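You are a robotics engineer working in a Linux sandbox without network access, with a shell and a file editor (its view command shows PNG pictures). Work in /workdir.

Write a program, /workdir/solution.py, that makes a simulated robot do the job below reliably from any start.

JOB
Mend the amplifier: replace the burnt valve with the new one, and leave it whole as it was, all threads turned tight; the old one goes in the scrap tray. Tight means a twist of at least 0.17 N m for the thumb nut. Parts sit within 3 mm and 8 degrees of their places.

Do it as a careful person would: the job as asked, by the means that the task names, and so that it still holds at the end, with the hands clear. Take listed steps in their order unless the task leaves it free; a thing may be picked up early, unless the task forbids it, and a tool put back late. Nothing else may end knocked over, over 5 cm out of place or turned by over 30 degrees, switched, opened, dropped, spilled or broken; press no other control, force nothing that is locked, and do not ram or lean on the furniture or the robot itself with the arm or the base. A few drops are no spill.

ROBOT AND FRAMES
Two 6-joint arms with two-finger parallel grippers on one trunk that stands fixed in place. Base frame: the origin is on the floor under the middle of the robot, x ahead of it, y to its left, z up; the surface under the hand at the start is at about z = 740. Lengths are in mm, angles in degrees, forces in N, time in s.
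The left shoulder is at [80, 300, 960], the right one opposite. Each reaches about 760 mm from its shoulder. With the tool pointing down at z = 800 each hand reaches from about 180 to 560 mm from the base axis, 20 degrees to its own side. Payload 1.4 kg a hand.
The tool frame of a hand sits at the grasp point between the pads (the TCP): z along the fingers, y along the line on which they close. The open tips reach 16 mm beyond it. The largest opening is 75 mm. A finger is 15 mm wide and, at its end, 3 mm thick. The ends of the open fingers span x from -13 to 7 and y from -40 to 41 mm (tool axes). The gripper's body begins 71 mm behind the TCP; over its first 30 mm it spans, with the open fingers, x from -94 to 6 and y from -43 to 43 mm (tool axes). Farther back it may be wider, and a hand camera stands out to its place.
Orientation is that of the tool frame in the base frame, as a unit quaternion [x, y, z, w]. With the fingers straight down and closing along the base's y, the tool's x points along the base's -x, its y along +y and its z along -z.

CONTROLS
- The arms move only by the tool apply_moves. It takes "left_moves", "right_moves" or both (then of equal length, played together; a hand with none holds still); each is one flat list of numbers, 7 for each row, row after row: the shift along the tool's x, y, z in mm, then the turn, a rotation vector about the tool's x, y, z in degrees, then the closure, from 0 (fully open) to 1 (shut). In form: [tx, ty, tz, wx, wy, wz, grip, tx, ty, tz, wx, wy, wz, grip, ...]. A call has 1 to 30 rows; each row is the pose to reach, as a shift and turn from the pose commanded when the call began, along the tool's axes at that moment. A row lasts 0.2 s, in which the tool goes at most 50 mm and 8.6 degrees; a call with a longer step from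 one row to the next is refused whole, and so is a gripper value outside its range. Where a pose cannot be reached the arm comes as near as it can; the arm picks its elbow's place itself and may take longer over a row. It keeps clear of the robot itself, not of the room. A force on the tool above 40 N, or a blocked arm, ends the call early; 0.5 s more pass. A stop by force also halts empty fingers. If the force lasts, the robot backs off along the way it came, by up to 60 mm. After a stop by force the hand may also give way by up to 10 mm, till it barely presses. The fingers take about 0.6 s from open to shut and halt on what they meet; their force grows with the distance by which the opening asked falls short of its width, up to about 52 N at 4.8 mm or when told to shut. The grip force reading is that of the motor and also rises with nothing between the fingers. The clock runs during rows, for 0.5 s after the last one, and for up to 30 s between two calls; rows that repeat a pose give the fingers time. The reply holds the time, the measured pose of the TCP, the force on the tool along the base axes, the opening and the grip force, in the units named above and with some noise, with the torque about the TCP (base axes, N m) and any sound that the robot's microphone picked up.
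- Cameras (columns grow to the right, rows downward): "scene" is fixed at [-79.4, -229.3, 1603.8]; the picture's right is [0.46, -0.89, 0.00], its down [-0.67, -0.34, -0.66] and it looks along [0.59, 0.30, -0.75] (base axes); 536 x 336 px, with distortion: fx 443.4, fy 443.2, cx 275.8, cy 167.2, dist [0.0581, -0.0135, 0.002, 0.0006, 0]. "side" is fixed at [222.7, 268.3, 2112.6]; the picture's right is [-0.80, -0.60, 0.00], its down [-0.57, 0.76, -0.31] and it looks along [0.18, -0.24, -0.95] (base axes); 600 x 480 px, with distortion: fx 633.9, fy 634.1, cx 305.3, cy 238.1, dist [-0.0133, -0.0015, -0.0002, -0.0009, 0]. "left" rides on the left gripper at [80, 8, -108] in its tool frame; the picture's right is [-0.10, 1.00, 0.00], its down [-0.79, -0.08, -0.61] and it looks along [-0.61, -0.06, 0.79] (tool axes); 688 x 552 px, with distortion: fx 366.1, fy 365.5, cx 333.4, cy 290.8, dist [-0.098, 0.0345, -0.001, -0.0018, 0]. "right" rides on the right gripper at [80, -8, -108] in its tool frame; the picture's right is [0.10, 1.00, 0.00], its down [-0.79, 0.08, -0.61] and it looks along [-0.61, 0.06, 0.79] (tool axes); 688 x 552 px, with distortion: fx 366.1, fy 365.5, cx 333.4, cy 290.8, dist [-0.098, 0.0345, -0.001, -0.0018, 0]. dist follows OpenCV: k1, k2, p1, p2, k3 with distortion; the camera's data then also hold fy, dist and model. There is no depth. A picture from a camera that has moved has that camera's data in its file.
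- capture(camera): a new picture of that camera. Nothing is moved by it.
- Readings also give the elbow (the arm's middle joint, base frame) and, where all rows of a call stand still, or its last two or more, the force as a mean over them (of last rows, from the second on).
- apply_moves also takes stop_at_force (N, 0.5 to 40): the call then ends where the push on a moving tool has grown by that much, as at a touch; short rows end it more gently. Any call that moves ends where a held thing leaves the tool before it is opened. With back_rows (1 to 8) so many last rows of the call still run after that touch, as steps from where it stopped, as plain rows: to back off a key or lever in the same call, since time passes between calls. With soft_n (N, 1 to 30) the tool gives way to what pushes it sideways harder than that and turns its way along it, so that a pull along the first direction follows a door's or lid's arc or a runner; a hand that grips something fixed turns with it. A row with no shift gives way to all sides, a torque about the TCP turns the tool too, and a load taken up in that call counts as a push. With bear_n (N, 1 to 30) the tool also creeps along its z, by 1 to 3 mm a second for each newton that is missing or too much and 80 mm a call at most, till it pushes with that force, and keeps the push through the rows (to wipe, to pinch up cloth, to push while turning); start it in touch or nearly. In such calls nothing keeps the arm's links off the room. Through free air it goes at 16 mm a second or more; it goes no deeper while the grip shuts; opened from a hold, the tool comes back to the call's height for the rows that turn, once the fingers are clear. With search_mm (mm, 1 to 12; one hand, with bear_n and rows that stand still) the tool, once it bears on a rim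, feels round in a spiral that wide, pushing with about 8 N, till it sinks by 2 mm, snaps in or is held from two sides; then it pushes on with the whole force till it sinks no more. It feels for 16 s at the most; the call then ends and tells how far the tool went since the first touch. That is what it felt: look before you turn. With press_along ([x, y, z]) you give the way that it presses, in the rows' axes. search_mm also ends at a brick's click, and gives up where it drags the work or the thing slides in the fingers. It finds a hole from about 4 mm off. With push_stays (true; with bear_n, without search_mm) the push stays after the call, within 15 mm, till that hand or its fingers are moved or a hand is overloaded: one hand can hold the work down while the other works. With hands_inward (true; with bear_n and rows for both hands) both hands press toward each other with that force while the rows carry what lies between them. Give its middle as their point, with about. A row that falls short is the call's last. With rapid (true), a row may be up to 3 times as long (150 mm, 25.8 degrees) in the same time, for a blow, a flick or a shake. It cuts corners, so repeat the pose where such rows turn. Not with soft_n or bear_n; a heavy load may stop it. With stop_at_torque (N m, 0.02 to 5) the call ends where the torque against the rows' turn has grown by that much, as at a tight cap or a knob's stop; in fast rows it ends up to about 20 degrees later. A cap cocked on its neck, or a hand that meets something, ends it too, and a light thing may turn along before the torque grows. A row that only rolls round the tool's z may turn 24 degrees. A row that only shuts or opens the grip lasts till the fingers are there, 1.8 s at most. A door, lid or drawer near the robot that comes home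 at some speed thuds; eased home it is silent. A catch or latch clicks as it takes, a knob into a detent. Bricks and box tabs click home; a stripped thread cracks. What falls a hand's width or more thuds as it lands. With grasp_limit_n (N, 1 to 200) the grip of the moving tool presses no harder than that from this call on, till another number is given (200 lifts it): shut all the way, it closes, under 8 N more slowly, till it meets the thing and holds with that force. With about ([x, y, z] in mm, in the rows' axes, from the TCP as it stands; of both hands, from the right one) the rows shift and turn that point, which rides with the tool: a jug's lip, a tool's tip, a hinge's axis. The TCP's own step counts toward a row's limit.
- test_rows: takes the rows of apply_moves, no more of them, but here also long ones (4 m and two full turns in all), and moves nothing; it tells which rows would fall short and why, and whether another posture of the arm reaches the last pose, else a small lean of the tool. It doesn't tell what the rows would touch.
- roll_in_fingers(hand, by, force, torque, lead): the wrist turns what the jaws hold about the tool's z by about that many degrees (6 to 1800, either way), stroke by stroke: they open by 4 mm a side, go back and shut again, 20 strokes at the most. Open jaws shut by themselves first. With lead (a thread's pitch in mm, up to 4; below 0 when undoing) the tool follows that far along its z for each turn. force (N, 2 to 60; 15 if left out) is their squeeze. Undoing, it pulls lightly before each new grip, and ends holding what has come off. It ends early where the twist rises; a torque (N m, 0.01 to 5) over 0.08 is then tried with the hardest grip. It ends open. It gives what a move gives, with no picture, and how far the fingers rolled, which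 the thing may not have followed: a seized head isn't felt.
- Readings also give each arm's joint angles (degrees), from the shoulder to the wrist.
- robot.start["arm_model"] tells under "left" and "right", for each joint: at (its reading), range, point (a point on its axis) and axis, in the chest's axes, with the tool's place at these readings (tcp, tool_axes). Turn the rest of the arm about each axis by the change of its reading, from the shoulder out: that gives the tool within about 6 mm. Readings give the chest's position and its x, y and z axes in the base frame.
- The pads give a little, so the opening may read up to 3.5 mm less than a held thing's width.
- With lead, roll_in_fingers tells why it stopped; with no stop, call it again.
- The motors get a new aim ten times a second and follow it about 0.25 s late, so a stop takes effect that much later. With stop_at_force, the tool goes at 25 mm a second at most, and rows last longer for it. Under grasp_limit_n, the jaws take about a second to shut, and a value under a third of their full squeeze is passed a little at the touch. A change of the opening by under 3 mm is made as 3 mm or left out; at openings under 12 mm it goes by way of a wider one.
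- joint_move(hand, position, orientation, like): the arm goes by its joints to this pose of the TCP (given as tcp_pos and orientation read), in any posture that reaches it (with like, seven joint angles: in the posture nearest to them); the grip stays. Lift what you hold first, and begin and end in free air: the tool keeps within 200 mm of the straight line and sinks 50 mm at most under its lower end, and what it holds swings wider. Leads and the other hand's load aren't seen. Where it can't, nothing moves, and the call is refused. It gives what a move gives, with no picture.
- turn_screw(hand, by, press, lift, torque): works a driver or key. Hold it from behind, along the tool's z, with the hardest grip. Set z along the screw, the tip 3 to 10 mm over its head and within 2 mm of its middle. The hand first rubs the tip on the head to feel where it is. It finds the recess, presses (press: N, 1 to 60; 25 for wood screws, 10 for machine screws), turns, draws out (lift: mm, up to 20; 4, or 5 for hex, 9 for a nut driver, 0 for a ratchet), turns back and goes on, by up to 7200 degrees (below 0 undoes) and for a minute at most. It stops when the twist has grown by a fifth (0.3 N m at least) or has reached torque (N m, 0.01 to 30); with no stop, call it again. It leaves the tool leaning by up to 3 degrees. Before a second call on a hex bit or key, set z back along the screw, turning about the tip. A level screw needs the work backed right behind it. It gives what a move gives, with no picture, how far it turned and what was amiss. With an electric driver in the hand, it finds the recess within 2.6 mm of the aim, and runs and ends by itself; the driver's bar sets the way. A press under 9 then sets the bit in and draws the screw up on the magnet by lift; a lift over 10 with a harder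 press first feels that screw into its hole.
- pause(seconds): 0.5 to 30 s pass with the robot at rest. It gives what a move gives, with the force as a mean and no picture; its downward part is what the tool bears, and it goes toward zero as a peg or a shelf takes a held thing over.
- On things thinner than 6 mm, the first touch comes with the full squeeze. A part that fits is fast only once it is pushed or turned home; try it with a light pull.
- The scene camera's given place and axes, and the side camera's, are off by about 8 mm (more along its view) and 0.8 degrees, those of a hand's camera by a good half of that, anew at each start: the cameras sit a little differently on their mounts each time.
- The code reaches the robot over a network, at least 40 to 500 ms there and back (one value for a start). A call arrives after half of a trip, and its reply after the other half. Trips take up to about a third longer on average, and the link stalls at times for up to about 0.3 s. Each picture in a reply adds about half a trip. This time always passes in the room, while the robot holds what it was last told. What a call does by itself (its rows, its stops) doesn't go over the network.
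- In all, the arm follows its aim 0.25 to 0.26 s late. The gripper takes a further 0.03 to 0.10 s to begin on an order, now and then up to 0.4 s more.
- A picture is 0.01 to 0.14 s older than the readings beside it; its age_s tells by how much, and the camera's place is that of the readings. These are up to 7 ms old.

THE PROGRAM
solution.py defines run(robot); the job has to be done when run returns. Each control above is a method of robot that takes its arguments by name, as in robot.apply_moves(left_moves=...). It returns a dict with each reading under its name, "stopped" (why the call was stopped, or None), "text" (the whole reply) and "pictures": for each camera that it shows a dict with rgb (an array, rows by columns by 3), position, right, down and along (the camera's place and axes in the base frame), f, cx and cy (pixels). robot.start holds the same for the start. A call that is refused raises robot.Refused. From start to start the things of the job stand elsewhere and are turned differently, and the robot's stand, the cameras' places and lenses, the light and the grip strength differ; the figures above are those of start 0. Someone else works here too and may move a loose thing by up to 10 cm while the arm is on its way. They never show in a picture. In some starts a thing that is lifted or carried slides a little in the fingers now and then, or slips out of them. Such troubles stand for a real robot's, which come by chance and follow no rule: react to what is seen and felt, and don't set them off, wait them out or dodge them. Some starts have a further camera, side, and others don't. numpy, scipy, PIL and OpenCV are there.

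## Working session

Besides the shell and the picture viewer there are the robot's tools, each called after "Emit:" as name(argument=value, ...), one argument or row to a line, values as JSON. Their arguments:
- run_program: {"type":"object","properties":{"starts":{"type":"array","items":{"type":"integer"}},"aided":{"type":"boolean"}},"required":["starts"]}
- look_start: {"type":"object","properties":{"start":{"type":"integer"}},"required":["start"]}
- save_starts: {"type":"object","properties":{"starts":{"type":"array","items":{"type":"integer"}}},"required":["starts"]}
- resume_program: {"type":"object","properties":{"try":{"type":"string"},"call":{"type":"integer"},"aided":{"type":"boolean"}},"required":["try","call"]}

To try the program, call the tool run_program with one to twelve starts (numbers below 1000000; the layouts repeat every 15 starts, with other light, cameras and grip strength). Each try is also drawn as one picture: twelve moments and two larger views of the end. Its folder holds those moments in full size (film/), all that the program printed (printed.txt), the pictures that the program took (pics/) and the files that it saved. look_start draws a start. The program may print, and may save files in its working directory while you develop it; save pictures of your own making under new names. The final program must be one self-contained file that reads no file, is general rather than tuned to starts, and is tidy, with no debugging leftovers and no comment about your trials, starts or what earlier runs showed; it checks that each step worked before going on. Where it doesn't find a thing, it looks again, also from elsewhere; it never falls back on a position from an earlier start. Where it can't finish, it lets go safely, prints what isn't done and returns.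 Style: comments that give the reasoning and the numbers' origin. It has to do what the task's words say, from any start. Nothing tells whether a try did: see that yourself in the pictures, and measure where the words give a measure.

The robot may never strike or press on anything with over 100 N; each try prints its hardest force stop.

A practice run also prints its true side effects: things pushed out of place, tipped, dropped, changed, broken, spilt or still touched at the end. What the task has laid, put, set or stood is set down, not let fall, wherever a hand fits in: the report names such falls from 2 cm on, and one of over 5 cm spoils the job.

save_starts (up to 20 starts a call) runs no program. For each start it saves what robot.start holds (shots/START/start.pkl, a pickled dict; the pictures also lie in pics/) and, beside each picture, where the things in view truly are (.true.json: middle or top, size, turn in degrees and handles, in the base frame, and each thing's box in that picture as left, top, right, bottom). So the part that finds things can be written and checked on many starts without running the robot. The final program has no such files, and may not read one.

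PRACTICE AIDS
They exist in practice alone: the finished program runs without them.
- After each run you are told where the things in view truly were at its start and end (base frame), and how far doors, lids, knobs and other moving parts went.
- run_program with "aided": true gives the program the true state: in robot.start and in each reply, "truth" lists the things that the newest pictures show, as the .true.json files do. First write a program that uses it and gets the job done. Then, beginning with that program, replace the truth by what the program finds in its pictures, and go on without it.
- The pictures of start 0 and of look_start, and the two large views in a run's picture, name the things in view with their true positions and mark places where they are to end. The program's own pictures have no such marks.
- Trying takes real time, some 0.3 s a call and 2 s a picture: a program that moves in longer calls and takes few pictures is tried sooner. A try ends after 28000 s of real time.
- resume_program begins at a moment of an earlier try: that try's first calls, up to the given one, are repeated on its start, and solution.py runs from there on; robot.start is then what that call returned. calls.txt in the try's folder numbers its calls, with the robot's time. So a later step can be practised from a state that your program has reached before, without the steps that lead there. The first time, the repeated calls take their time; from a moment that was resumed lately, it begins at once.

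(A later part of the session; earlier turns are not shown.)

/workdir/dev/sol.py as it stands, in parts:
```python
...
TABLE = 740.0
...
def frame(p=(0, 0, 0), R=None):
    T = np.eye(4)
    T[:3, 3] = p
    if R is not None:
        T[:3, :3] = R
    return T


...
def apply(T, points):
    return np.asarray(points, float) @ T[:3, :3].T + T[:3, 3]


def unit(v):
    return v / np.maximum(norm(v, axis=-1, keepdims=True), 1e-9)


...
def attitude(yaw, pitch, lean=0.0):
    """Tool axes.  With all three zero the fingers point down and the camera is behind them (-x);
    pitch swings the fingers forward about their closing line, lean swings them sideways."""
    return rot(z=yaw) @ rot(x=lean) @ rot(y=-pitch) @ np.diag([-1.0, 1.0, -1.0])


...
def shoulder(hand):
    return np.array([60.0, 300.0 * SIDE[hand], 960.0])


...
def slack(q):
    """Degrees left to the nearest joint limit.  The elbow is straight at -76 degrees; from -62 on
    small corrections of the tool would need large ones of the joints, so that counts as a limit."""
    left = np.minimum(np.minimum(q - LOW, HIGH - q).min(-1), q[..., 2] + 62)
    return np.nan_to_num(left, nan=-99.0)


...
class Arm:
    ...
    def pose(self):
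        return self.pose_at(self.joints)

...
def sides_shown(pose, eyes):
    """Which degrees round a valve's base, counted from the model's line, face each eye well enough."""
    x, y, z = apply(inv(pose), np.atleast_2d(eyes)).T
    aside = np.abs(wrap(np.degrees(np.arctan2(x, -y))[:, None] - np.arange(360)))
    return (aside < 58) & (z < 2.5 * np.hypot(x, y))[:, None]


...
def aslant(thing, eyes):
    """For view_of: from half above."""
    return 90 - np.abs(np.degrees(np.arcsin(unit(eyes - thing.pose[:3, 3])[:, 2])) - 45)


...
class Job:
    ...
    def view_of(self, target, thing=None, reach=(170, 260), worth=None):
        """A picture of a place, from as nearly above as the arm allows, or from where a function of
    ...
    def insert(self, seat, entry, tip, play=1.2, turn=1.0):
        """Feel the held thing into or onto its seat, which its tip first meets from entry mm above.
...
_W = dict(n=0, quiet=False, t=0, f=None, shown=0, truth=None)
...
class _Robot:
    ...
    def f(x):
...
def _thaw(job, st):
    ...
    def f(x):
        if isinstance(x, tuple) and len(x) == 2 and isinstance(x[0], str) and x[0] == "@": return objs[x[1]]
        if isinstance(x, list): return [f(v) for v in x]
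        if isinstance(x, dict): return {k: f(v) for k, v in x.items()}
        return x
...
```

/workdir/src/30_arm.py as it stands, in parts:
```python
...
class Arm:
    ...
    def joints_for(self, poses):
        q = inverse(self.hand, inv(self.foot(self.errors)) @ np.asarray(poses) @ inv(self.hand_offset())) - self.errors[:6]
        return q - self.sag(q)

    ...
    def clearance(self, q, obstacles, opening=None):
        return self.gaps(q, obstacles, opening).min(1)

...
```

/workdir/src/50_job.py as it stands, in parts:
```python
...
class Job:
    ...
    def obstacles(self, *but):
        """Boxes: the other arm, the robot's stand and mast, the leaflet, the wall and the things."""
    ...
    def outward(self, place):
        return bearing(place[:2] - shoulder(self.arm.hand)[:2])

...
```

```bash
cd /workdir; cat src/10_geometry.py src/20_vision.py
```

```text
"""Replace the amplifier's burnt valve.  Lengths in mm, angles in degrees, forces in N."""
from functools import partial

import cv2
import numpy as np
from numpy.linalg import inv, norm
from scipy.spatial.transform import Rotation

TABLE = 740.0
UP = np.array([0.0, 0.0, 1.0])


class Trouble(Exception):
    """A step did not work out; missing is a thing that wasn't where it should be."""

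    def __init__(self, what, missing=None):
        super().__init__(what)
        self.missing = missing


# ---------------------------------------------------------------- frames

def rot(x=0.0, y=0.0, z=0.0):
    """Rotation matrix of a rotation vector."""
    return cv2.Rodrigues(np.radians([float(x), float(y), float(z)]))[0]


def rotvec(R):
    return Rotation.from_matrix(R[..., :3, :3]).as_rotvec(degrees=True)


def frame(p=(0, 0, 0), R=None):
    T = np.eye(4)
    T[:3, 3] = p
    if R is not None:
        T[:3, :3] = R
    return T


def placed(x, y, yaw, z=0.0):
    return frame((x, y, z), rot(z=yaw))


def apply(T, points):
    return np.asarray(points, float) @ T[:3, :3].T + T[:3, 3]


def unit(v):
    return v / np.maximum(norm(v, axis=-1, keepdims=True), 1e-9)


def wrap(angle):
    return (angle + 180) % 360 - 180


def bearing(v):
    return float(np.degrees(np.arctan2(v[1], v[0])))


def heading(angle):
    return np.array([np.cos(np.radians(angle)), np.sin(np.radians(angle)), 0.0])


def between(a, b):
    """Angle between two directions."""
    return float(np.degrees(np.arccos(np.clip(unit(a) @ unit(b), -1, 1))))


def motion(x, pivot=np.zeros(3)):
    """Rigid motion: a turn by x[3:] about the pivot, then a shift by x[:3]."""
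    R = rot(*x[3:])
    return frame(pivot - R @ pivot + x[:3], R)


def motion_of(M, pivot):
    return np.r_[apply(M, pivot) - pivot, rotvec(M)]


def raised(T, dz):
    return frame(dz * UP) @ T


def blend(T0, T1, count):
    """Poses on the straight way from T0 to T1, without T0."""
    turn = rotvec(T1 @ inv(T0))
    return [frame(T0[:3, 3] + s * (T1[:3, 3] - T0[:3, 3]), rot(*(s * turn)) @ T0[:3, :3])
            for s in np.arange(1, count + 1) / count]


def attitude(yaw, pitch, lean=0.0):
    """Tool axes.  With all three zero the fingers point down and the camera is behind them (-x);
    pitch swings the fingers forward about their closing line, lean swings them sideways."""
    return rot(z=yaw) @ rot(x=lean) @ rot(y=-pitch) @ np.diag([-1.0, 1.0, -1.0])


def tool_at(place, R, point=(0, 0, 0)):
    """The tool's pose that brings the given point of it to a place."""
    return frame(place - R @ point, R)


# ---------------------------------------------------------------- kinematics
# The chain of robot.start["arm_model"] with the upper arm upright and the forearm level, both arms
# counted the same way round: base yaw, shoulder, elbow, wrist pitch, wrist yaw, roll.

SIDE = {"left": 1, "right": -1}
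LINKS = np.array([[0, 0, 0], [20, 0, 0], [0, 0, 264], [245, 0, 60], [74, 0, 0], [0, 0, 0]], float)
AXES = (2, 1, 1, 1, 2, 0)
FLANGE = frame((166.3, 0, -44), rot(y=90))
LOW = np.array([-148, -88, -88, -88, -88, -118.0])
HIGH = np.array([148, 118, 85, 88, 88, 118.0])


def shoulder(hand):
    return np.array([60.0, 300.0 * SIDE[hand], 960.0])


def chain(hand, q):
    """Frames of the six joints and the tool, for one or many sets of joint angles."""
    q = np.radians(q)
    T = np.broadcast_to(frame(shoulder(hand)), q.shape[:-1] + (4, 4))
    frames = []
    for j, axis in enumerate(AXES):
        step = np.array(np.broadcast_to(frame(LINKS[j]), T.shape))
        a, b = (axis + 1) % 3, (axis + 2) % 3
        step[..., a, a] = step[..., b, b] = np.cos(q[..., j])
        step[..., b, a] = np.sin(q[..., j])
        step[..., a, b] = -step[..., b, a]
        T = T @ step
        frames.append(T)
    return np.stack(frames + [T @ FLANGE], -3)


def forward(hand, q):
    return chain(hand, q)[..., 6, :, :]


def inverse(hand, T):
    """Elbow-up joint angles of one or many tool poses; NaN beyond the arm's length."""
    F = np.asarray(T) @ inv(FLANGE)
    wrist = F[..., :3, 3] - shoulder(hand)
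    yaw = np.arctan2(wrist[..., 1], wrist[..., 0])
    out = np.stack([np.cos(yaw), np.sin(yaw), 0 * yaw], -1)
    across = np.stack([-np.sin(yaw), np.cos(yaw), 0 * yaw], -1)
    along = F[..., :3, 0]
    swing = np.arcsin(np.clip((along * across).sum(-1), -1, 1))
    dip = (np.arctan2(-along[..., 2], (along * out).sum(-1)) + np.pi / 2) % (2 * np.pi) - np.pi / 2
    r = (wrist * out).sum(-1) - LINKS[1, 0] - LINKS[4, 0] * np.cos(dip)
    h = wrist[..., 2] + LINKS[4, 0] * np.sin(dip)
    a, b, d = norm(LINKS[2]), norm(LINKS[3]), np.hypot(r, h)
    with np.errstate(invalid="ignore"):
        upper = np.pi / 2 - np.arctan2(h, r) - np.arccos((a * a + d * d - b * b) / (2 * a * d))
        elbow = np.arcsin((a * a + b * b - d * d) / (2 * a * b)) + np.arctan2(LINKS[3, 2], LINKS[3, 0])
    normal = out * np.sin(dip)[..., None] + UP * np.cos(dip)[..., None]
    roll = np.arctan2((F[..., :3, 1] * normal).sum(-1), (F[..., :3, 2] * normal).sum(-1))
    return np.degrees(np.stack([yaw, upper, elbow, dip - upper - elbow, swing, roll], -1))


def slack(q):
    """Degrees left to the nearest joint limit.  The elbow is straight at -76 degrees; from -62 on
    small corrections of the tool would need large ones of the joints, so that counts as a limit."""
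    left = np.minimum(np.minimum(q - LOW, HIGH - q).min(-1), q[..., 2] + 62)
    return np.nan_to_num(left, nan=-99.0)


def tool_slopes(hand, q, point=(0, 0, 0)):
    """Columns: shift of a point of the tool and the tool's turn, for one degree of each joint."""
    F = chain(hand, q)
    axes = F[np.arange(6), :3, AXES]
    return np.c_[np.radians(np.cross(axes, apply(F[6], point) - F[:6, :3, 3])), axes].T

# ---------------------------------------------------------------- edge fitting
# Things are modelled as boxes and cylinders.  Their visible edges are projected into a picture and
# moved till they lie on colour steps of the expected kind.

# Typical RGB of each material's top and side faces; only the ratios between them are used.
COLOURS = {
    "table": ((160, 108, 62), (160, 108, 62)), "red": ((100, 48, 48), (85, 42, 32)),
    "dark": ((60, 56, 54), (44, 36, 32)), "cream": ((165, 145, 110), (165, 145, 110)),
    "brass": ((160, 122, 45), (105, 68, 20)), "steel": ((170, 160, 150), (110, 95, 85)),
    "slot": ((28, 20, 18), (28, 20, 18)), "white": ((190, 180, 165), (150, 135, 120)),
    "ply": ((190, 150, 90), (125, 90, 45)), "hole": ((100, 70, 35), (100, 70, 35)),
    "glass": ((110, 92, 76), (110, 92, 76)),
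    "black": ((45, 41, 39), (45, 41, 39)), "bore": ((60, 40, 12), (60, 40, 12)),
    "milk": ((170, 160, 145), (170, 160, 145)),
}


def features(rgb):
    """Log brightness, red over green, green over blue: their steps don't depend on light or cast."""
    r, g, b = np.moveaxis(np.log(np.asarray(rgb, np.float32) + 12), -1, 0)
    return np.stack([0.3 * (r + g), 1.6 * (r - g), 1.2 * (g - b)], -1)


def face_steps():
    """The step of the features across an edge between any two faces.  Cameras blur hue more than
    brightness, so only half of the change in hue shows at the edge itself."""
    faces = np.reshape(list(COLOURS.values()), (-1, 3)).astype(float)
    middle, change = (faces[:, None] + faces) / 2, faces[:, None] - faces
    light = change @ (0.3, 0.59, 0.11)
    change = light[..., None] + 0.5 * (change - light[..., None])
    return 5 * (features(middle + change / 10) - features(middle - change / 10))


FACE_STEPS = face_steps()
FACE_INDEX = {name: 2 * i for i, name in enumerate(COLOURS)}


class View:
    """A picture with its camera; pose is the camera's frame (right, down, along)."""

    def __init__(self, picture):
        self.rgb = picture["rgb"]
        self.height, self.width = self.rgb.shape[:2]
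        self.K = np.array([[picture["f"], 0, picture["cx"]],
                           [0, picture.get("fy", picture["f"]), picture["cy"]], [0, 0, 1]])
        self.dist = np.array(picture.get("dist", np.zeros(5)), float)
        u, _, v = np.linalg.svd(np.c_[picture["right"], picture["down"], picture["along"]])
        self.pose = frame(picture["position"], u @ v)
        self.hidden = np.zeros((self.height, self.width), np.uint8)
        self.smooth = cv2.GaussianBlur(self.rgb.astype(np.float32), (0, 0), 0.7)
        self.features = features(self.smooth)
        self.slopes = {}

    @property
    def eye(self):
        return self.pose[:3, 3]

    def project(self, points):
        c = apply(inv(self.pose), points)
        x, y = np.moveaxis(c[..., :2] / np.maximum(c[..., 2:], 1e-3), -1, 0)
        k1, k2, p1, p2, k3 = self.dist
        r = np.minimum(x * x + y * y, 2.2)    # the lens polynomial only holds inside the picture
        g = 1 + r * (k1 + r * (k2 + r * k3))
        u = x * g + 2 * p1 * x * y + p2 * (r + 2 * x * x)
        v = y * g + p1 * (r + 2 * y * y) + 2 * p2 * x * y
        return np.stack([self.K[0, 0] * u + self.K[0, 2], self.K[1, 1] * v + self.K[1, 2]], -1)

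    def rays(self, pixels):
        n = cv2.undistortPointsIter(np.reshape(pixels, (-1, 1, 2)).astype(float), self.K, self.dist,
                                    None, None, (cv2.TERM_CRITERIA_COUNT, 20, 0)).reshape(-1, 2)
        return unit(np.c_[n, np.ones(len(n))] @ self.pose[:3, :3].T)

    def at_height(self, pixels, z):
        d = self.rays(pixels)
        return self.eye + d * ((z - self.eye[2]) / np.minimum(d[:, 2:], -1e-3))

    def sample(self, image, pixels, outside=0):
        p = np.atleast_3d(pixels).astype(np.float32) if pixels.ndim == 3 else pixels[None].astype(np.float32)
        how = cv2.INTER_NEAREST if image.dtype == np.uint8 else cv2.INTER_LINEAR
        got = cv2.remap(image, p[..., 0], p[..., 1], how, borderValue=outside)
        return got if pixels.ndim == 3 else got[0]

    def shows(self, pixels):
        """Which pixels are inside the picture and not covered by the hand."""
        return self.sample(self.hidden, pixels, 1) == 0

    def slope_table(self, blur):
        """Direction of the colour gradient at each pixel, blurred and flattened, with an empty border."""
        if not self.slopes:
            soft = cv2.GaussianBlur(self.features, (0, 0), 1.0)
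            g = np.concatenate([cv2.Sobel(soft, cv2.CV_32F, 1, 0), cv2.Sobel(soft, cv2.CV_32F, 0, 1)], 2) / 8
            g /= np.sqrt((g * g).sum(2, keepdims=True) + 0.035 ** 2)    # wood grain stays below 0.035
            g[self.hidden > 0] = 0
            self.slopes[0] = g
        if blur not in self.slopes:
            soft = cv2.GaussianBlur(self.slopes[0], (0, 0), blur)
            self.slopes[blur] = np.pad(soft, ((1, 1), (1, 1), (0, 0))).reshape(-1, 6)
        return self.slopes[blur]

    def edge_score(self, pixels, expected, blur):
        """How well each set of pixels lies on gradients like the expected ones."""
        u, v = np.moveaxis(np.clip(pixels + 1.5, 0, (self.width + 1, self.height + 1)).astype(np.int32), -1, 0)
        return np.einsum("zpk,pk->z", self.slope_table(blur).take(v * (self.width + 2) + u, 0), expected)


class Body:
    """A rigid thing.  Solids are (material, box) with box = (x0, x1, y0, y1, z0, z1) or (material,
    cylinder) with cylinder = (x, y, radius, z0, z1).  Material None only hides what lies behind."""

    def __init__(self, solids, pose=None, step=3.0):
        self.solids, self.step = solids, step
        self.pose = np.eye(4) if pose is None else pose
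        parts = [part for k, (material, size) in enumerate(solids) if material for part in self.rims(k, size)]
        self.fixed_edges = parts

    def rims(self, k, size):
        if len(size) == 5:
            x, y, r, z0, z1 = size
            a = np.linspace(0, 2 * np.pi, max(10, int(9 * r / self.step)), endpoint=False)
            for z in (z0, z1) if z1 - z0 > 1 else (z1,):
                yield k, np.c_[x + r * np.cos(a), y + r * np.sin(a), z + 0 * a], np.c_[-np.sin(a), np.cos(a), 0 * a]
            return
        spans = np.reshape(size, (3, 2))
        faces = [s if s[1] - s[0] > 1 else s[1:] for s in spans]
        for a, (lo, hi) in enumerate(spans):
            if hi - lo > 5:
                t = np.linspace(lo + 2.5, hi - 2.5, max(1, int((hi - lo - 2) / self.step)))
                for u in faces[(a + 1) % 3]:
                    for v in faces[(a + 2) % 3]:
                        yield k, np.roll(np.c_[t, u + 0 * t, v + 0 * t], a, 1), np.tile(np.eye(3)[a], (len(t), 1))

    def edges(self, eye):
        """Points, directions, solids and radii of curvature of all edges, with the cylinders'
        outlines as seen from the eye."""
        ex, ey, _ = apply(inv(self.pose), eye)
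        parts = [(*part, 0) for part in self.fixed_edges]
        for k, (material, size) in enumerate(self.solids):
            if material and len(size) == 5 and size[4] - size[3] > 4:
                x, y, r, z0, z1 = size
                z = np.arange(z0 + 1.5, z1 - 1, 0.7 * self.step)
                half = np.degrees(np.arccos(r / max(np.hypot(ex - x, ey - y), r)))
                for angle in bearing((ex - x, ey - y)) + np.array([-half, half]):
                    parts.append((k, (x, y, 0) + r * heading(angle) + z[:, None] * UP, np.tile(UP, (len(z), 1)), r))
        solid, points, directions, radius = zip(*parts)
        counts = [len(p) for p in points]
        return (apply(self.pose, np.vstack(points)), np.vstack(directions) @ self.pose[:3, :3].T,
                np.repeat(solid, counts), np.repeat(radius, counts))

    def intercept(self, eye, rays, depth, face):
        """Shorten depth, and note the face, where a ray meets this body first."""
        o, d = apply(inv(self.pose), eye), rays @ self.pose[:3, :3]
        d = np.where(np.abs(d) < 1e-9, 1e-9, d)
        for material, size in self.solids:
            if len(size) == 6:
                t = np.sort((np.reshape(size, (3, 2)) - o[:, None]) / d[:, :, None], 2)
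                enter, leave, cap = t[:, :, 0].max(1), t[:, :, 1].min(1), t[:, 2, 0]
            else:
                c = o[:2] - size[:2]
                a, b = (d[:, :2] ** 2).sum(1), d[:, :2] @ c
                root = np.sqrt(np.maximum(b * b - a * (c @ c - size[2] ** 2), 0))
                cap, end = np.sort((np.array(size[3:]) - o[2]) / d[:, 2:], 1).T
                enter, leave = np.maximum((-b - root) / a, cap), np.minimum((-b + root) / a, end)
            hit = (enter < leave) & (enter > 0) & (enter < depth)
            depth[hit] = enter[hit]
            face[hit] = FACE_INDEX[material] + (cap < enter)[hit] if material else -1


def cast(bodies, eye, rays):
    """Distance to, and face index of, what each ray meets first; the table if nothing else."""
    depth = np.where(rays[:, 2] < -0.02, (TABLE - eye[2]) / np.minimum(rays[:, 2], -0.02), 5000.0)
    face = np.zeros(len(rays), int)
    for body in bodies:
        body.intercept(eye, rays, depth, face)
    return depth, face


class Outline:
    """The visible edge points of some bodies, with the normal and the colour step of each.
    aloft: what lies behind them need not be the table, it may as well be pale or dark."""

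    def __init__(self, view, bodies, others=(), border=0, aloft=False):
        found = [body.edges(view.eye) for body in bodies]
        points, tangents, solid, radius = (np.concatenate(part) for part in zip(*found))
        body = np.concatenate([np.full(len(part[0]), i) for i, part in enumerate(found)])
        rays, distance = unit(points - view.eye), norm(points - view.eye, axis=1)
        across = np.cross(rays, tangents)
        aside = unit(across) * 1.5 / view.K[0, 0]
        (t1, f1), (t2, f2) = (cast([*bodies, *others], view.eye, unit(rays + s * aside)) for s in (1, -1))
        step = FACE_STEPS[f1, f2]
        pixels = view.project(points)
        # A ray that passes just inside a round outline meets the surface well before that outline.
        inside = 1.5 * distance / view.K[0, 0]
        nearer = 1.5 + 3 * inside + np.sqrt(2 * radius * inside) / np.maximum(norm(across, axis=1), 0.25)
        keep = ((np.abs(np.minimum(t1, t2) - distance) < nearer)
                & (f1 >= 0) & (f2 >= 0) & (norm(step, axis=1) > 0.05) & (norm(across, axis=1) > 0.25)
                & (rays @ view.pose[:3, 2] > 0.4) & (pixels > 3 - border).all(1)
                & (pixels < np.array([view.width, view.height]) - 4 + border).all(1))
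        self.points, self.steps, pixels = points[keep], unit(step[keep]), pixels[keep]
        self.body, self.solid = body[keep], solid[keep]
        self.rivals = []
        for face in (FACE_INDEX["white"], FACE_INDEX["black"]) if aloft else ():
            rival = FACE_STEPS[np.where(f1, f1, face), np.where(f2, f2, face)][keep]
            self.rivals.append(unit(rival) * (norm(rival, axis=1, keepdims=True) > 0.2))
        along = unit(view.project(self.points + 0.2 * tangents[keep]) - pixels)
        self.normals = along[:, ::-1] * (-1, 1)
        side = view.project(self.points + 0.2 * unit(across[keep])) - pixels
        self.normals *= np.sign((side * self.normals).sum(1))[:, None]

    def gradients(self):
        return (self.normals[:, :, None] * self.steps[:, None, :]).reshape(-1, 6).astype(np.float32)


def pixel_jacobian(view, points, pivot):
    here = view.project(points)
    return np.stack([view.project(apply(motion(d, pivot), points)) - here for d in 0.02 * np.eye(6)], -1) / 0.02


def rough_guesses(view, outline, spread, pivot):
    """The few best of some thousand random motions, narrowed down on ever sharper gradients."""
    rng = np.random.default_rng(0)
    some = rng.permutation(len(outline.points))[:260]
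    pixels, expected = view.project(outline.points[some]), outline.gradients()[some]
    J = pixel_jacobian(view, outline.points[some], pivot) @ spread
    across = np.einsum("pi,pik->pk", outline.normals[some], J)
    metric = across.T @ across / len(across)    # z @ metric @ z: mean square shift of the edges in pixels
    size = spread.shape[1]
    guesses = rng.normal(size=(2400, size)) * rng.choice([0.5, 1, 1, 1], (2400, 1))
    for blur, reach, keep in ((4, 4, 40), (4, 2.5, 30), (2, 1.5, 20), (2, 1, 12), (1, 0.6, 4)):
        moved = pixels + (guesses @ J.reshape(-1, size).T).reshape(len(guesses), -1, 2)
        ranked = guesses[np.argsort(-view.edge_score(moved, expected, blur))[:600]]
        best = []
        while len(ranked) and len(best) < keep:
            best.append(ranked[0])
            d = ranked - ranked[0]
            ranked = ranked[((d @ metric) * d).sum(1) > max(1.3 * reach, 2.5) ** 2]
        jitter = np.linalg.cholesky(inv(metric / reach ** 2 + 4 * np.eye(size)))
        guesses = np.vstack([best, np.repeat(best, 35, 0) + rng.normal(size=(35 * len(best), size)) @ jitter.T])
    return best


def edge_candidates(view, pixels, outline, reach):
    """Along each normal: where the picture's edges lie (pixels) and how like the expected step they are."""
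    t = np.arange(-reach - 1, reach + 1.01, 0.5)
    line = pixels[:, None] + t[None, :, None] * outline.normals[:, None]
    along = 1.2 * (outline.normals[:, ::-1] * (-1, 1))[:, None]
    colour, plain = (sum(view.sample(image, line + s * along) for s in (-1, 0, 1)) / 3
                     for image in (view.features, view.smooth))
    seen = view.shows(line).all(1) & view.shows(line[:, [0, -1]] + 2 * along).all(1)
    step = (colour[:, 2:] - colour[:, :-2])[:, 1:-1]
    size = norm(step, axis=2) + 1e-6
    cosine = np.einsum("ptk,rpk->rpt", step, [outline.steps, *outline.rivals]).max(0) / size
    likeness = np.clip(cosine, 0, 1) ** 2 * np.minimum(size / 0.06, 1)
    # The place comes from the plain values, as the logarithm would pull it to the dark side.
    slope = norm(plain[:, 2:] - plain[:, :-2], axis=2)
    a, b, c = slope[:, :-2], slope[:, 1:-1], slope[:, 2:]
    peak = (b > a) & (b >= c) & (size > 0.018) & seen[:, None]
    place = t[2:-2] + 0.25 * peak * (a - c) / np.minimum(a - 2 * b + c, -1e-6)
    return place, peak * likeness * np.sqrt(b / (b.max(1, keepdims=True) + 1e-6)), seen


class Fit:
    """Robust least squares for the motion spread @ z (z of unit variance) of an outline."""

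    # Edges are found to half a pixel, but some eight neighbouring points share each error.
    VARIANCE = 0.5 ** 2 * 8

    def __init__(self, view, outline, spread, pivot, z, reaches):
        rows = np.arange(len(outline.points))
        for reach in reaches:
            points = apply(motion(spread @ z, pivot), outline.points)
            place, likeness, self.seen = edge_candidates(view, view.project(points), outline, reach)
            full = np.einsum("pi,pik->pk", outline.normals, pixel_jacobian(view, points, pivot))
            J, dz = full @ spread, np.zeros(len(z))
            for width in np.maximum(reach * np.array([0.5, 0.35, 0.25, 0.2, 0.2]), 0.6):
                weights = likeness / (1 + ((place - (J @ dz)[:, None]) / width) ** 2) ** 2
                pick = weights.argmax(1)
                self.weights, target = weights[rows, pick], place[rows, pick]
                A = J.T * self.weights / self.VARIANCE
                dz = np.linalg.solve(A @ J + np.eye(len(z)), A @ target - z)
            z = z + dz
        self.z, self.outline, self.residuals = z, outline, target - J @ dz
        self.information = (full.T * self.weights) @ full / self.VARIANCE
        self.motion = motion(spread @ z, pivot)
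        moved = view.project(apply(self.motion, outline.points)) - view.project(outline.points)
        self.shift = float(np.sqrt(np.mean((moved * outline.normals).sum(1) ** 2)))    # of the edges, in pixels
        self.support = float(self.weights.sum())
        self.quality = self.support / max(int(self.seen.sum()), 12)


def fit(view, bodies, spread, pivot, others=(), aloft=False):
    """The motion that lays the bodies on the picture, or None if they are out of view.
    spread: six deviations (shift, turn about the pivot) or a root of their covariance."""
    spread = np.diag(spread) if np.ndim(spread) == 1 else spread
    spread, pivot = spread[:, spread.any(0)].astype(float), np.array(pivot, float)
    outline = Outline(view, bodies, others, 30, aloft)
    if len(outline.points) < 8:
        return None
    guesses = rough_guesses(view, outline, spread, pivot) + [np.zeros(spread.shape[1])]
    best = max((Fit(view, outline, spread, pivot, z, (5, 2.5)) for z in guesses),
               key=lambda f: f.support - 0.5 * f.z @ f.z)
    # What is visible, and where cylinders have their outline, has changed with the motion.
    before = [body.pose for body in bodies]
    for body in bodies:
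        body.pose = best.motion @ body.pose
    outline = Outline(view, bodies, others, 0, aloft)
    for body, pose in zip(bodies, before):
        body.pose = pose
    if len(outline.points) < 8:
        return None
    outline.points = apply(inv(best.motion), outline.points)
    return Fit(view, outline, spread, pivot, best.z, (3, 2))
```

```bash
cd /workdir; cat dev/wrap.py; cat dev/lg.sh; cat build.py
```

```text
# ======== development wrapper
import pickle as _pk, os as _os, time as _time, traceback as _tb
np.set_printoptions(precision=2, suppress=True, linewidth=200)
_W = dict(n=0, quiet=False, t=0, f=None, shown=0, truth=None)
def LOG(*a):
    if _W["f"] is None: _W["f"] = open("log.txt", "w")
    a = [round(float(x), 2) if isinstance(x, (float, np.floating)) else x for x in a]
    print("[%d %.0fs]" % (_W["n"], _W["t"]), *a, file=_W["f"], flush=True)
def TRUTH(name):
    return [t for t in _W["truth"] or [] if name in t["name"]]
def MINE(job):
    if "M" not in _W:
        c = [t for t in job.robot.start["truth"] if t["name"] == "valve cage"][0]
        M = job.room @ inv(placed(*c["centre"][:2], c["yaw"]))
        if not job.things: return M
        _W["M"] = M
    return _W["M"]
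def TRUE(job, thing):
    """truth minus belief of a thing's centre, and both tilts"""
    name, centre = {"cage": ("valve cage", (0, 0, 860)), "nut": ("thumb nut", (0, 0, 7))}.get(thing.name, (thing.name, (0, 0, 32)))
    pose = job.arm.pose @ job.grasp if job.held is thing else thing.pose
    ts = [t for t in _W["truth"] or [] if name in t["name"] and "centre" in t]
    if not ts: return None
    off = lambda t: apply(MINE(job), t["centre"]) - apply(pose, centre)
    t = min(ts, key=lambda t: norm(off(t)))
    return "off %s z %d tilt %s/%.1f yaw %d/%d" % (off(t).round(1), t["centre"][2], t.get("tilt"), between(pose[:3, 2], UP), t["yaw"], bearing(pose[:2, 0]))
def SHOW(tag, view, found, *more):
    im = cv2.LUT(view.rgb[..., ::-1].copy(), (255 * (np.arange(256) / 255) ** .7).astype(np.uint8))
    cv2.drawContours(im, cv2.findContours(view.hidden, cv2.RETR_LIST, cv2.CHAIN_APPROX_SIMPLE)[0], -1, (120, 60, 0), 1)
    for f in (found,) + more:
        if f:
            for p, w, s in zip(view.project(apply(f.motion, f.outline.points)), f.weights, f.seen):
                if s: cv2.circle(im, tuple(np.int32(p * 16)), 10, (0, 255, 0) if w > .25 else (255, 0, 255), -1, cv2.LINE_AA, 4)
    _os.makedirs("dbg", exist_ok=True); _W["shown"] += 1
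    if found:
        px = view.project(apply(found.motion, found.outline.points)); c = (px.min(0) + px.max(0)) / 2; h = max((px.max(0) - px.min(0)).max() / 2 + 25, 60); k = 230 / h
        z = cv2.warpAffine(cv2.LUT(view.rgb[..., ::-1].copy(), (255 * (np.arange(256) / 255) ** .7).astype(np.uint8)), np.array([[k, 0, (h - c[0]) * k], [0, k, (h - c[1]) * k]]), (460, 460), flags=cv2.INTER_CUBIC)
        for p, w, s in zip((px - c + h) * k, found.weights, found.seen):
            if s: cv2.circle(z, tuple(np.int32(p * 16)), 16, (0, 255, 0) if w > .25 else (255, 0, 255), -1, cv2.LINE_AA, 4)
        cv2.putText(z, "%d %s %.2f" % (_W["n"], tag, found.quality), (3, 14), 0, .5, (0, 255, 255)); cv2.imwrite("dbg/z%04d_%03d.jpg" % (_W["n"], _W["shown"]), z, [1, 93])
    cv2.imwrite("dbg/%04d_%03d_%s.jpg" % (_W["n"], _W["shown"], tag), im, [1, 93])
def _watch(job, r):
    import copy
    arm = copy.copy(job.arm); arm.read(r); pose = arm.pose; last = _W.setdefault("last", {})
    for t in r["truth"]:
        if "centre" not in t or t["name"] == "leaflet": continue
        c = apply(MINE(job), t["centre"]).round(1); name = t["name"]
        near = norm(c - pose[:3, 3]) < (90 if "cage" in name else 60)
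        mine = job.held is not None and job.held.name in name and near
        if name == "thumb nut":
            if mine: name = "held nut"
            else:
                old = last.setdefault("nuts", [])
                if len(old) > 1 and not near and not any(norm(c - o) < 9 for o in old): LOG("EVENT nut at", c, "tilt", t.get("tilt"))
                old.append(c) if not any(norm(c - o) < 2 for o in old) else None
                continue
        rel = apply(inv(pose), c)
        if name in last:
            n, c0, rel0, mine0, near0, t0 = last[name]
            if mine and mine0 and _W["n"] - n < 4:
                if norm(rel - rel0) > 3 and arm.closure == 1: LOG("EVENT slide", name, (rel - rel0).round(1), "z", c[2], "tilt", t0.get("tilt"), t.get("tilt"))
            elif name != "held nut" and not mine0 and not mine and norm(c - c0) > (12 if near or near0 else 3): LOG("EVENT moved", name, c0, c, t0.get("yaw"), t.get("yaw"), "since", n, "hand", pose[:3, 3].round())
            elif name != "held nut" and mine0 and not mine and norm(c - c0) > 19: LOG("EVENT fell", name, c0, c, t.get("tilt"))
        last[name] = (_W["n"], c, rel, mine, near, t)
class _Done(BaseException): pass
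class _Robot:
    def __init__(s, robot, replay=None):
        s.robot, s.log = robot, []
        s.old = _pk.load(open("/workdir/runs/%s/log.pkl" % replay, "rb")) if replay else None
        s.start = s.old["start"] if replay else robot.start
        s.Refused = robot.Refused if robot else RuntimeError
        _W["truth"] = s.start.get("truth")
    def __getattr__(s, name):
        def call(**kw):
            _W["n"] += 1
            if s.robot is None:
                if _W["n"] > len(s.old["log"]): raise _Done()
                e = s.old["log"][_W["n"] - 1]
                if e["name"] != name: LOG("replay differs", e["name"], name); raise _Done()
                r = e["r"]
            else:
                try: r = getattr(s.robot, name)(**kw)
                except s.Refused as x: r = dict(refused=str(x))
            s.log.append(dict(name=name, kw=kw, r=r))
            if "refused" in r: LOG("REFUSED", name, r["refused"]); raise s.Refused(r["refused"])
            _W["t"] = r.get("time", _W["t"]); _W["truth"] = r.get("truth", _W["truth"])
            x = [l for l in r["text"].split("\n") if not l.startswith(("left_", "right_", "chest", "time", "taken")) and "joints allow" not in l]
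            if x: LOG("  TEXT", name, x)
            if "left_tcp_pos" in r and r.get("truth") and _W.get("job") and _W["job"].things: _watch(_W["job"], r)
            return r
        return call
def _freeze(job):
    seen = {}
    def f(x):
        if isinstance(x, (Arm, Thing)):
            if id(x) not in seen:
                seen[id(x)] = None
                seen[id(x)] = (type(x).__name__, {k: f(v) for k, v in x.__dict__.items() if k not in ("robot", "fixed_edges")})
            return ("@", id(x))
        if isinstance(x, list): return [f(v) for v in x]
        if isinstance(x, dict): return {k: f(v) for k, v in x.items() if k != "pictures"}
        return x
    return dict(job=f({k: v for k, v in job.__dict__.items() if k != "robot"}), seen=seen, n=_W["n"])
def _thaw(job, st):
    objs = {i: Arm(job.robot, d["hand"]) if c == "Arm" else Thing(d["name"], d["pose"]) for i, (c, d) in st["seen"].items()}
    def f(x):
        if isinstance(x, tuple) and len(x) == 2 and isinstance(x[0], str) and x[0] == "@": return objs[x[1]]
        if isinstance(x, list): return [f(v) for v in x]
        if isinstance(x, dict): return {k: f(v) for k, v in x.items()}
        return x
    for i, (c, d) in st["seen"].items(): objs[i].__dict__.update({k: f(v) for k, v in d.items() if c == "Arm" or k not in MODELS[d["name"]]})
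    for o in objs.values():
        if isinstance(o, Arm): o.robot = job.robot
    job.__dict__.update(f(st["job"])); _W["n"] = st["n"]
_run, _steps, _look = run, Job.steps, Job.look
def _save(job, tag):
    _pk.dump(dict(_freeze(job), k=_W["k"]), open("state_%s.pkl" % tag, "wb"))
def _marked_look(job):
    if "k" in _W: _save(job, "c%d" % _W["n"])
    return _look(job)
Job.look = _marked_look
def run(robot, replay=REPLAY, first=UPTO):
    if replay and "," in replay:
        i = [x.split("_")[1] for x in replay.split(",")].index(_os.path.basename(_os.getcwd()).split("_")[1])
        replay, first = replay.split(",")[i], (str(first).split(",") * 20)[i]
    r = _Robot(robot, replay); t = _time.time()
    def steps(job):
        _W["job"] = job
        def marked(k, name, step):
            def go():
                _W["k"] = k
                if k not in done:
                    done.add(k); _save(job, k); LOG("STEP", k, name, "call", _W["n"], "real", _time.time() - t)
                try: step()
                except Trouble as x: LOG("TROUBLE", x, [f.name for f in _tb.extract_tb(x.__traceback__)][1:]); raise
                except Exception: LOG("CRASH", _tb.format_exc()); raise
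            return name, go
        begin = 0
        if replay and str(first) != "0":
            st = _pk.load(open("/workdir/runs/%s/state_%s.pkl" % (replay, first), "rb"))
            _thaw(job, st); r.log = r.old["log"][:_W["n"]]; begin = st["k"] if "k" in st else int(first)
            _W["truth"] = r.log[-1]["r"].get("truth")
        done = set()
        return [marked(k, *s) for k, s in enumerate(_steps(job))][begin:LAST]
    Job.steps = steps
    try: _run(r)
    except _Done: LOG("replay ends")
    except Trouble as x: print(x)
    except Exception: LOG(_tb.format_exc()); print(_tb.format_exc()[-600:])
    finally:
        LOG("real time", _time.time() - t)
        if robot: _pk.dump(dict(start=r.start, log=r.log), open("log.pkl", "wb"))
#!/bin/bash
# lg.sh RUNPREFIX [from-step] : filtered logs
for d in /workdir/runs/$1*; do echo "=== $(basename $d)"; awk -v k="${2:-0}" '/STEP/{if($4>=k)p=1} p' $d/log.txt | grep -v -e ' cal ' -e '    x ' -e settle -e stroke -e tips $3 | sed 's/np.float64//g; s/array//g; s/  */ /g' | cut -c1-${W:-190}; done
"""build.py [RUN K [LAST]] -> dev solution.py (restoring RUN's state before step K; RUN '-' = none); build.py final ; build.py off RUN K -> offline replay in /workdir/off"""
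import sys,glob,ast,os,shutil,pickle
src=''.join(open(f).read() for f in sorted(glob.glob('/workdir/src/*.py')))
a=sys.argv[1:]
def dev(rep,k,last=99): return src+(open('/workdir/dev/exp.py').read() if os.environ.get('EXP') else '')+open('/workdir/dev/wrap.py').read().replace('REPLAY',repr(rep)).replace('UPTO',repr(k)).replace('LAST',str(last))
if a[:1]==['final']:
    lines=src.split('\n');drop=set()
    for n in ast.walk(ast.parse(src)):
        if isinstance(n,ast.Expr) and isinstance(n.value,ast.Call) and getattr(n.value.func,'id','') in('LOG','SHOW'): drop|=set(range(n.lineno-1,n.end_lineno))
    out='\n'.join(l for i,l in enumerate(lines) if i not in drop);ast.parse(out);assert 'TRUTH' not in out and 'TRUE(' not in out
    open('/workdir/solution.py','w').write(out)
elif a[:1]==['off']:
    shutil.rmtree('/workdir/off',ignore_errors=True);os.makedirs('/workdir/off');os.chdir('/workdir/off')
    open('off.py','w').write(dev(a[1],a[2] if a[2:] else 0));import runpy;runpy.run_path('off.py')['run'](None)
else:
    rep=a[0] if a and a[0]!='-' else None
    open('/workdir/solution.py','w').write(dev(rep,a[1] if a else 0,int(a[2]) if a[2:] else 99))
    for r,k in zip(rep.split(','),a[1].split(',')*20) if rep else []: print('resume',r,'call',pickle.load(open('/workdir/runs/%s/state_%s.pkl'%(r,k),'rb'))['n'])
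open('/workdir/dev/sol.py','w').write(dev(None,0))
```

```bash
cd /workdir; for s in 0 3 7; do W=170 dev/lg.sh 032_start$s 8 | head -30; done
```

```text
=== 032_start0
[316 715s] STEP 8 fitting the new valve call 316 real 485.23
[319 719s] match new valve (0.39, 81, ([-0.03, 0.1 , 0.2 , -0.03, -0.05, 0. ]), 0.3)
[319 719s] line 33 -0.0 116 False
[321 721s] match new valve (0.36, 76, ([-1.06, 0.87, -0.08, -0.02, -0.03, 0. ]), 1.6)
[321 721s] line 0 0.0 116 False
[321 721s] turn -153.12 -100.0 0.13
[325 727s] match new valve (0.26, 60, ([ 2.75, 2.43, 0.2 , 0.02, -0.01, 0. ]), 5.5)
[333 739s] grip new valve 28.3
[335 746s] lower [ 1.08 -1.55 -1.31 0.34 -0.3 -100.05] [6.7, 4.2, 7.4] off [-3.8 -1.5 -0.1] z 792 tilt 1/0.4 yaw 71/-6
[338 750s] TROUBLE the new valve is not where it should be ['fit_valve', 'pick_standing_valve', 'find_line']
[343 757s] spot new valve (([-414.87, 197.46]), -91, (0.28))
[343 757s] TROUBLE no place to look from ['fit_valve', 'stand_valve', 'pick_lying_valve', 'locate', 'view_of']
[346 762s] TROUBLE no place to look from ['fit_valve', 'stand_valve', 'pick_lying_valve', 'locate', 'view_of']
[349 765s] TROUBLE no place to look from ['fit_valve', 'stand_valve', 'pick_lying_valve', 'locate', 'view_of']
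[351 767s] TROUBLE no place to look from ['fit_valve', 'stand_valve', 'pick_lying_valve', 'locate', 'view_of']
[353 768s] TROUBLE no place to look from ['fit_valve', 'stand_valve', 'pick_lying_valve', 'locate', 'view_of']
[356 773s] real time 511.53
=== 032_start3
[274 700s] STEP 8 fitting the new valve call 274 real 471.16
[274 700s] TROUBLE the new valve is not where it should be ['fit_valve', 'pick_standing_valve', 'find_line']
[279 707s] spot new valve None
[281 710s] spot new valve (([ -86.52, -313.02]), 179, 0.14)
[284 715s] spot new valve (([-177.25, -44.43]), -76, (0.11))
[287 721s] spot new valve (([ -6.77, -315.25]), -168, (0.2))
[289 725s] spot new valve (([ -9.79, -325.44]), -24, (0.19))
[291 730s] spot new valve (([-179.31, -316.42]), 0, (0.19))
[293 734s] spot new valve (([ 69.11, -315.23]), -180, (0.23))
[295 740s] spot new valve (([ -34.3 , -313.88]), 2, (0.14))
[298 747s] spot new valve (([-409.63, 89.99]), 92, (0.11))
[300 752s] spot new valve (([-188.62, -59.06]), -109, (0.14))
[303 758s] spot new valve (([ 109.82, -314.42]), 0, (0.18))
[305 762s] spot new valve (([-392.67, 4.49]), 86, (0.06))
[307 767s] spot new valve (([-195.64, 11.67]), -78, (0.19))
[309 771s] spot new valve (([ 66.98, -315.36]), -180, (0.23))
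[311 777s] spot new valve (([-109.83, -322.94]), 180, (0.14))
[314 784s] spot new valve (([-410.74, 50.95]), -91, 0.27)
[316 790s] spot new valve (([-422.26, -71.78]), -175, (0.08))
[318 794s] spot new valve (([ 75.76, -298.62]), 59, (0.15))
[320 798s] spot new valve (([-167.31, -46.35]), -52, (0.12))
[323 804s] spot new valve (([ 114.81, -314.82]), -1, (0.21))
[325 809s] spot new valve (([-413.64, 145.35]), -90, (0.26))
[325 809s] TROUBLE the new valve can't be made out ['fit_valve', 'stand_valve', 'pick_lying_valve', 'locate']
[330 817s] spot new valve (([-416.23, 146.47]), 91, (0.09))
[332 822s] spot new valve (([ 94.63, -323.39]), -5, 0.11)
[334 825s] spot new valve (([-160.08, -47.54]), -52, (0.12))
[337 832s] spot new valve (([ 123.65, -307.32]), 32, (0.2))
[339 836s] spot new valve (([-160.07, 1.36]), 48, (0.16))
=== 032_start7
[394 977s] STEP 8 fitting the new valve call 394 real 611.56
[394 977s] TROUBLE the new valve is not where it should be ['fit_valve', 'pick_standing_valve', 'find_line']
[399 986s] spot new valve (([-413.2 , -238.17]), 91, (0.18))
[401 989s] spot new valve (([-309.83, -319. ]), 157, (0.26))
[403 997s] spot new valve (([-240.6 , -319.27]), 180, (0.22))
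[405 1001s] spot new valve (([-413.55, 182.13]), -91, (0.19))
[407 1005s] spot new valve (([-414.01, 183.37]), -91, (0.17))
[410 1011s] spot new valve None
[413 1016s] spot new valve (([-399.01, 68.52]), 111, (0.04))
[415 1021s] spot new valve (([-409.74, 1.93]), -92, (0.29))
[417 1027s] spot new valve (([-409.48, -8.02]), 93, (0.15))
[419 1032s] spot new valve (([-409.67, -238.1 ]), -103, (0.05))
[421 1036s] spot new valve (([-396.64, -95.84]), 124, 0.06)
[423 1041s] spot new valve (([-232.91, -313.99]), 178, 0.18)
[425 1046s] spot new valve (([-412.53, -221.2 ]), -94, (0.09))
[427 1050s] spot new valve (([-238.26, -316.18]), -180, (0.24))
[429 1054s] spot new valve (([-239.44, -315.75]), -180, (0.23))
[429 1054s] hold new valve -9.0 False
[431 1059s] hold new valve -0.08 (([-7.69, -1.63, 22.05]), ([0.8 , 0.17, 0.57]))
[434 1066s] match new valve (0.13, 26, ([-1.36, 1.38, 0.02, -0. , 0. , -0.23]), 3.5)
[436 1069s] match new valve (0.09, 19, ([-3.21, 3.36, -0.01, -0. , 0. , 0.02]), 7.6)
[436 1069s] TROUBLE the new valve is not where it should be ['fit_valve', 'stand_valve', 'pick_lying_valve', 'lay_out_valve', 'pick', 'confirm']
[441 1078s] spot new valve (([-234.45, -319.73]), 179, (0.21))
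[443 1083s] spot new valve (([-413.2 , 206.52]), -91, (0.17))
[445 1087s] spot new valve (([-407.69, 175.11]), 101, (0.05))
[448 1092s] spot new valve (([-409.27, -18.77]), 92, (0.17))
[450 1096s] spot new valve (([-413.11, 83.32]), -90, (0.17))
[452 1100s] spot new valve (([-411.97, -129.62]), -92, (0.17))
[454 1104s] spot new valve (([ -63.44, -314.84]), -180, (0.16))
```

```bash
cd /workdir; python3 build.py >/dev/null; cat > dev/st.py <<'E'
"""load(RUN,K) -> job restored from a checkpoint (offline)"""
import sys,pickle,os
sys.path.insert(0,'/workdir/dev')
os.makedirs('/workdir/off',exist_ok=True); os.chdir('/workdir/off')
import sol
from sol import *
def load(run,k):
    r=sol._Robot(None,run); job=Job(r)
    st=pickle.load(open('/workdir/runs/%s/state_%s.pkl'%(run,k),'rb')); sol._thaw(job,st); sol._W['job']=job
    sol._W['truth']=r.old['log'][st['n']-1]['r'].get('truth')
    sol.LOG=lambda *a: print(*a)
    return job
E
cat > dev/t.py <<'E'
from st import *
import traceback
for run in ('032_start3','032_start7','032_start1','032_start11'):
    job=load(run,8); v=job.new
    print(run, apply(inv(job.amp),v.pose[:3,3]), v.pose[:3,2], job.unseen.sum(), job.arm.opening)
    def worth(eyes):
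        gain = (sides_shown(v.pose, eyes) & job.unseen).sum(1)
        print('gain',np.percentile(gain,[10,50,90]))
        return (gain >= 15) * (gain + aslant(v, eyes))
    try: job.view_of(apply(v.pose, (0, 0, 15)), v, (140, 200), worth)
    except BaseException as e: print(repr(e), [f.name for f in traceback.extract_tb(e.__traceback__)])
E
cd dev; python3 t.py
```

```text
032_start3 [-179.86  -22.45  760.29] [-0. -0.  1.] 360 35.9
gain [  0. 116. 116.]
Trouble('no place to look from') ['<module>', 'view_of']
032_start7 [-179.6   -21.25  761.14] [-0.  0.  1.] 360 36.0
gain [  0. 116. 116.]
Trouble('no place to look from') ['<module>', 'view_of']
032_start1 [-179.84  -21.58  760.42] [-0.  0.  1.] 360 35.8
gain [  0. 116. 116.]
Trouble('no place to look from') ['<module>', 'view_of']
032_start11 [-180.74  -21.33  761.02] [ 0. -0.  1.] 360 35.9
gain [  0. 116. 116.]
Trouble('no place to look from') ['<module>', 'view_of']
```

```bash
cd /workdir/dev; cat > t.py <<'E'
from st import *
for run in ('032_start3','032_start7','032_start1','032_start11','032_start8','032_start0'):
    job=load(run,8); v=job.new; arm=job.arm; target=apply(v.pose,(0,0,15)); reach=(140,200)
    poses=[]
    for yaw, pitch, lean, far in job.rng.uniform((-115, -40, -35, reach[0]), (115, 45, 35, reach[1]), (1500, 4)):
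        R = attitude(job.outward(target) + yaw, pitch, lean) @ arm.mount[:3, :3]
        poses.append(frame(target - far * unit(R @ (0, -0.42, 1)), R))
    eyes, poses = np.array(poses)[:, :3, 3], poses @ inv(arm.mount)
    q=arm.joints_for(poses); c=arm.clearance(q,job.obstacles())
    g=(sides_shown(v.pose, eyes) & job.unseen).sum(1)
    a=slack(q)>4; b=c>25; d=poses[:,2,3]>TABLE+70; e=g>=15
    print(run,a.sum(),(a&b).sum(),(a&b&d).sum(),(a&d&e).sum(),(a&b&e).sum(),(a&b&d&e).sum(),np.sort(c[a&d&e])[-5:], [t.name for t in job.things], norm(target[:2]-shoulder(arm.hand)[:2]))
E
python3 t.py
```

```text
032_start3 1046 28 18 702 2 0 [21.25 22.41 22.91 23.64 23.85] ['chassis', 'cage', 'nut', 'nut', 'stand', 'new valve', 'tray'] 381.54882040821974
032_start7 439 0 0 340 0 0 [11.54 12.96 13.27 13.31 13.57] ['chassis', 'cage', 'nut', 'nut', 'stand', 'new valve', 'tray'] 543.155793627066
032_start1 384 0 0 309 0 0 [13.19 13.26 13.61 13.9  15.29] ['chassis', 'nut', 'nut', 'stand', 'new valve', 'cage', 'tray'] 554.0162432809703
032_start11 510 0 0 414 0 0 [16.33 16.64 17.5  17.74 18.65] ['chassis', 'cage', 'nut', 'nut', 'stand', 'new valve', 'tray'] 530.0449699556565
032_start8 507 7 4 393 3 1 [14.67 14.72 18.67 19.37 27.41] ['chassis', 'cage', 'nut', 'nut', 'stand', 'new valve', 'tray'] 533.5251606137244
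032_start0 475 4 4 402 2 2 [21.52 21.89 22.37 26.5  26.91] ['chassis', 'cage', 'nut', 'nut', 'stand', 'new valve', 'tray'] 538.6852503891424
```

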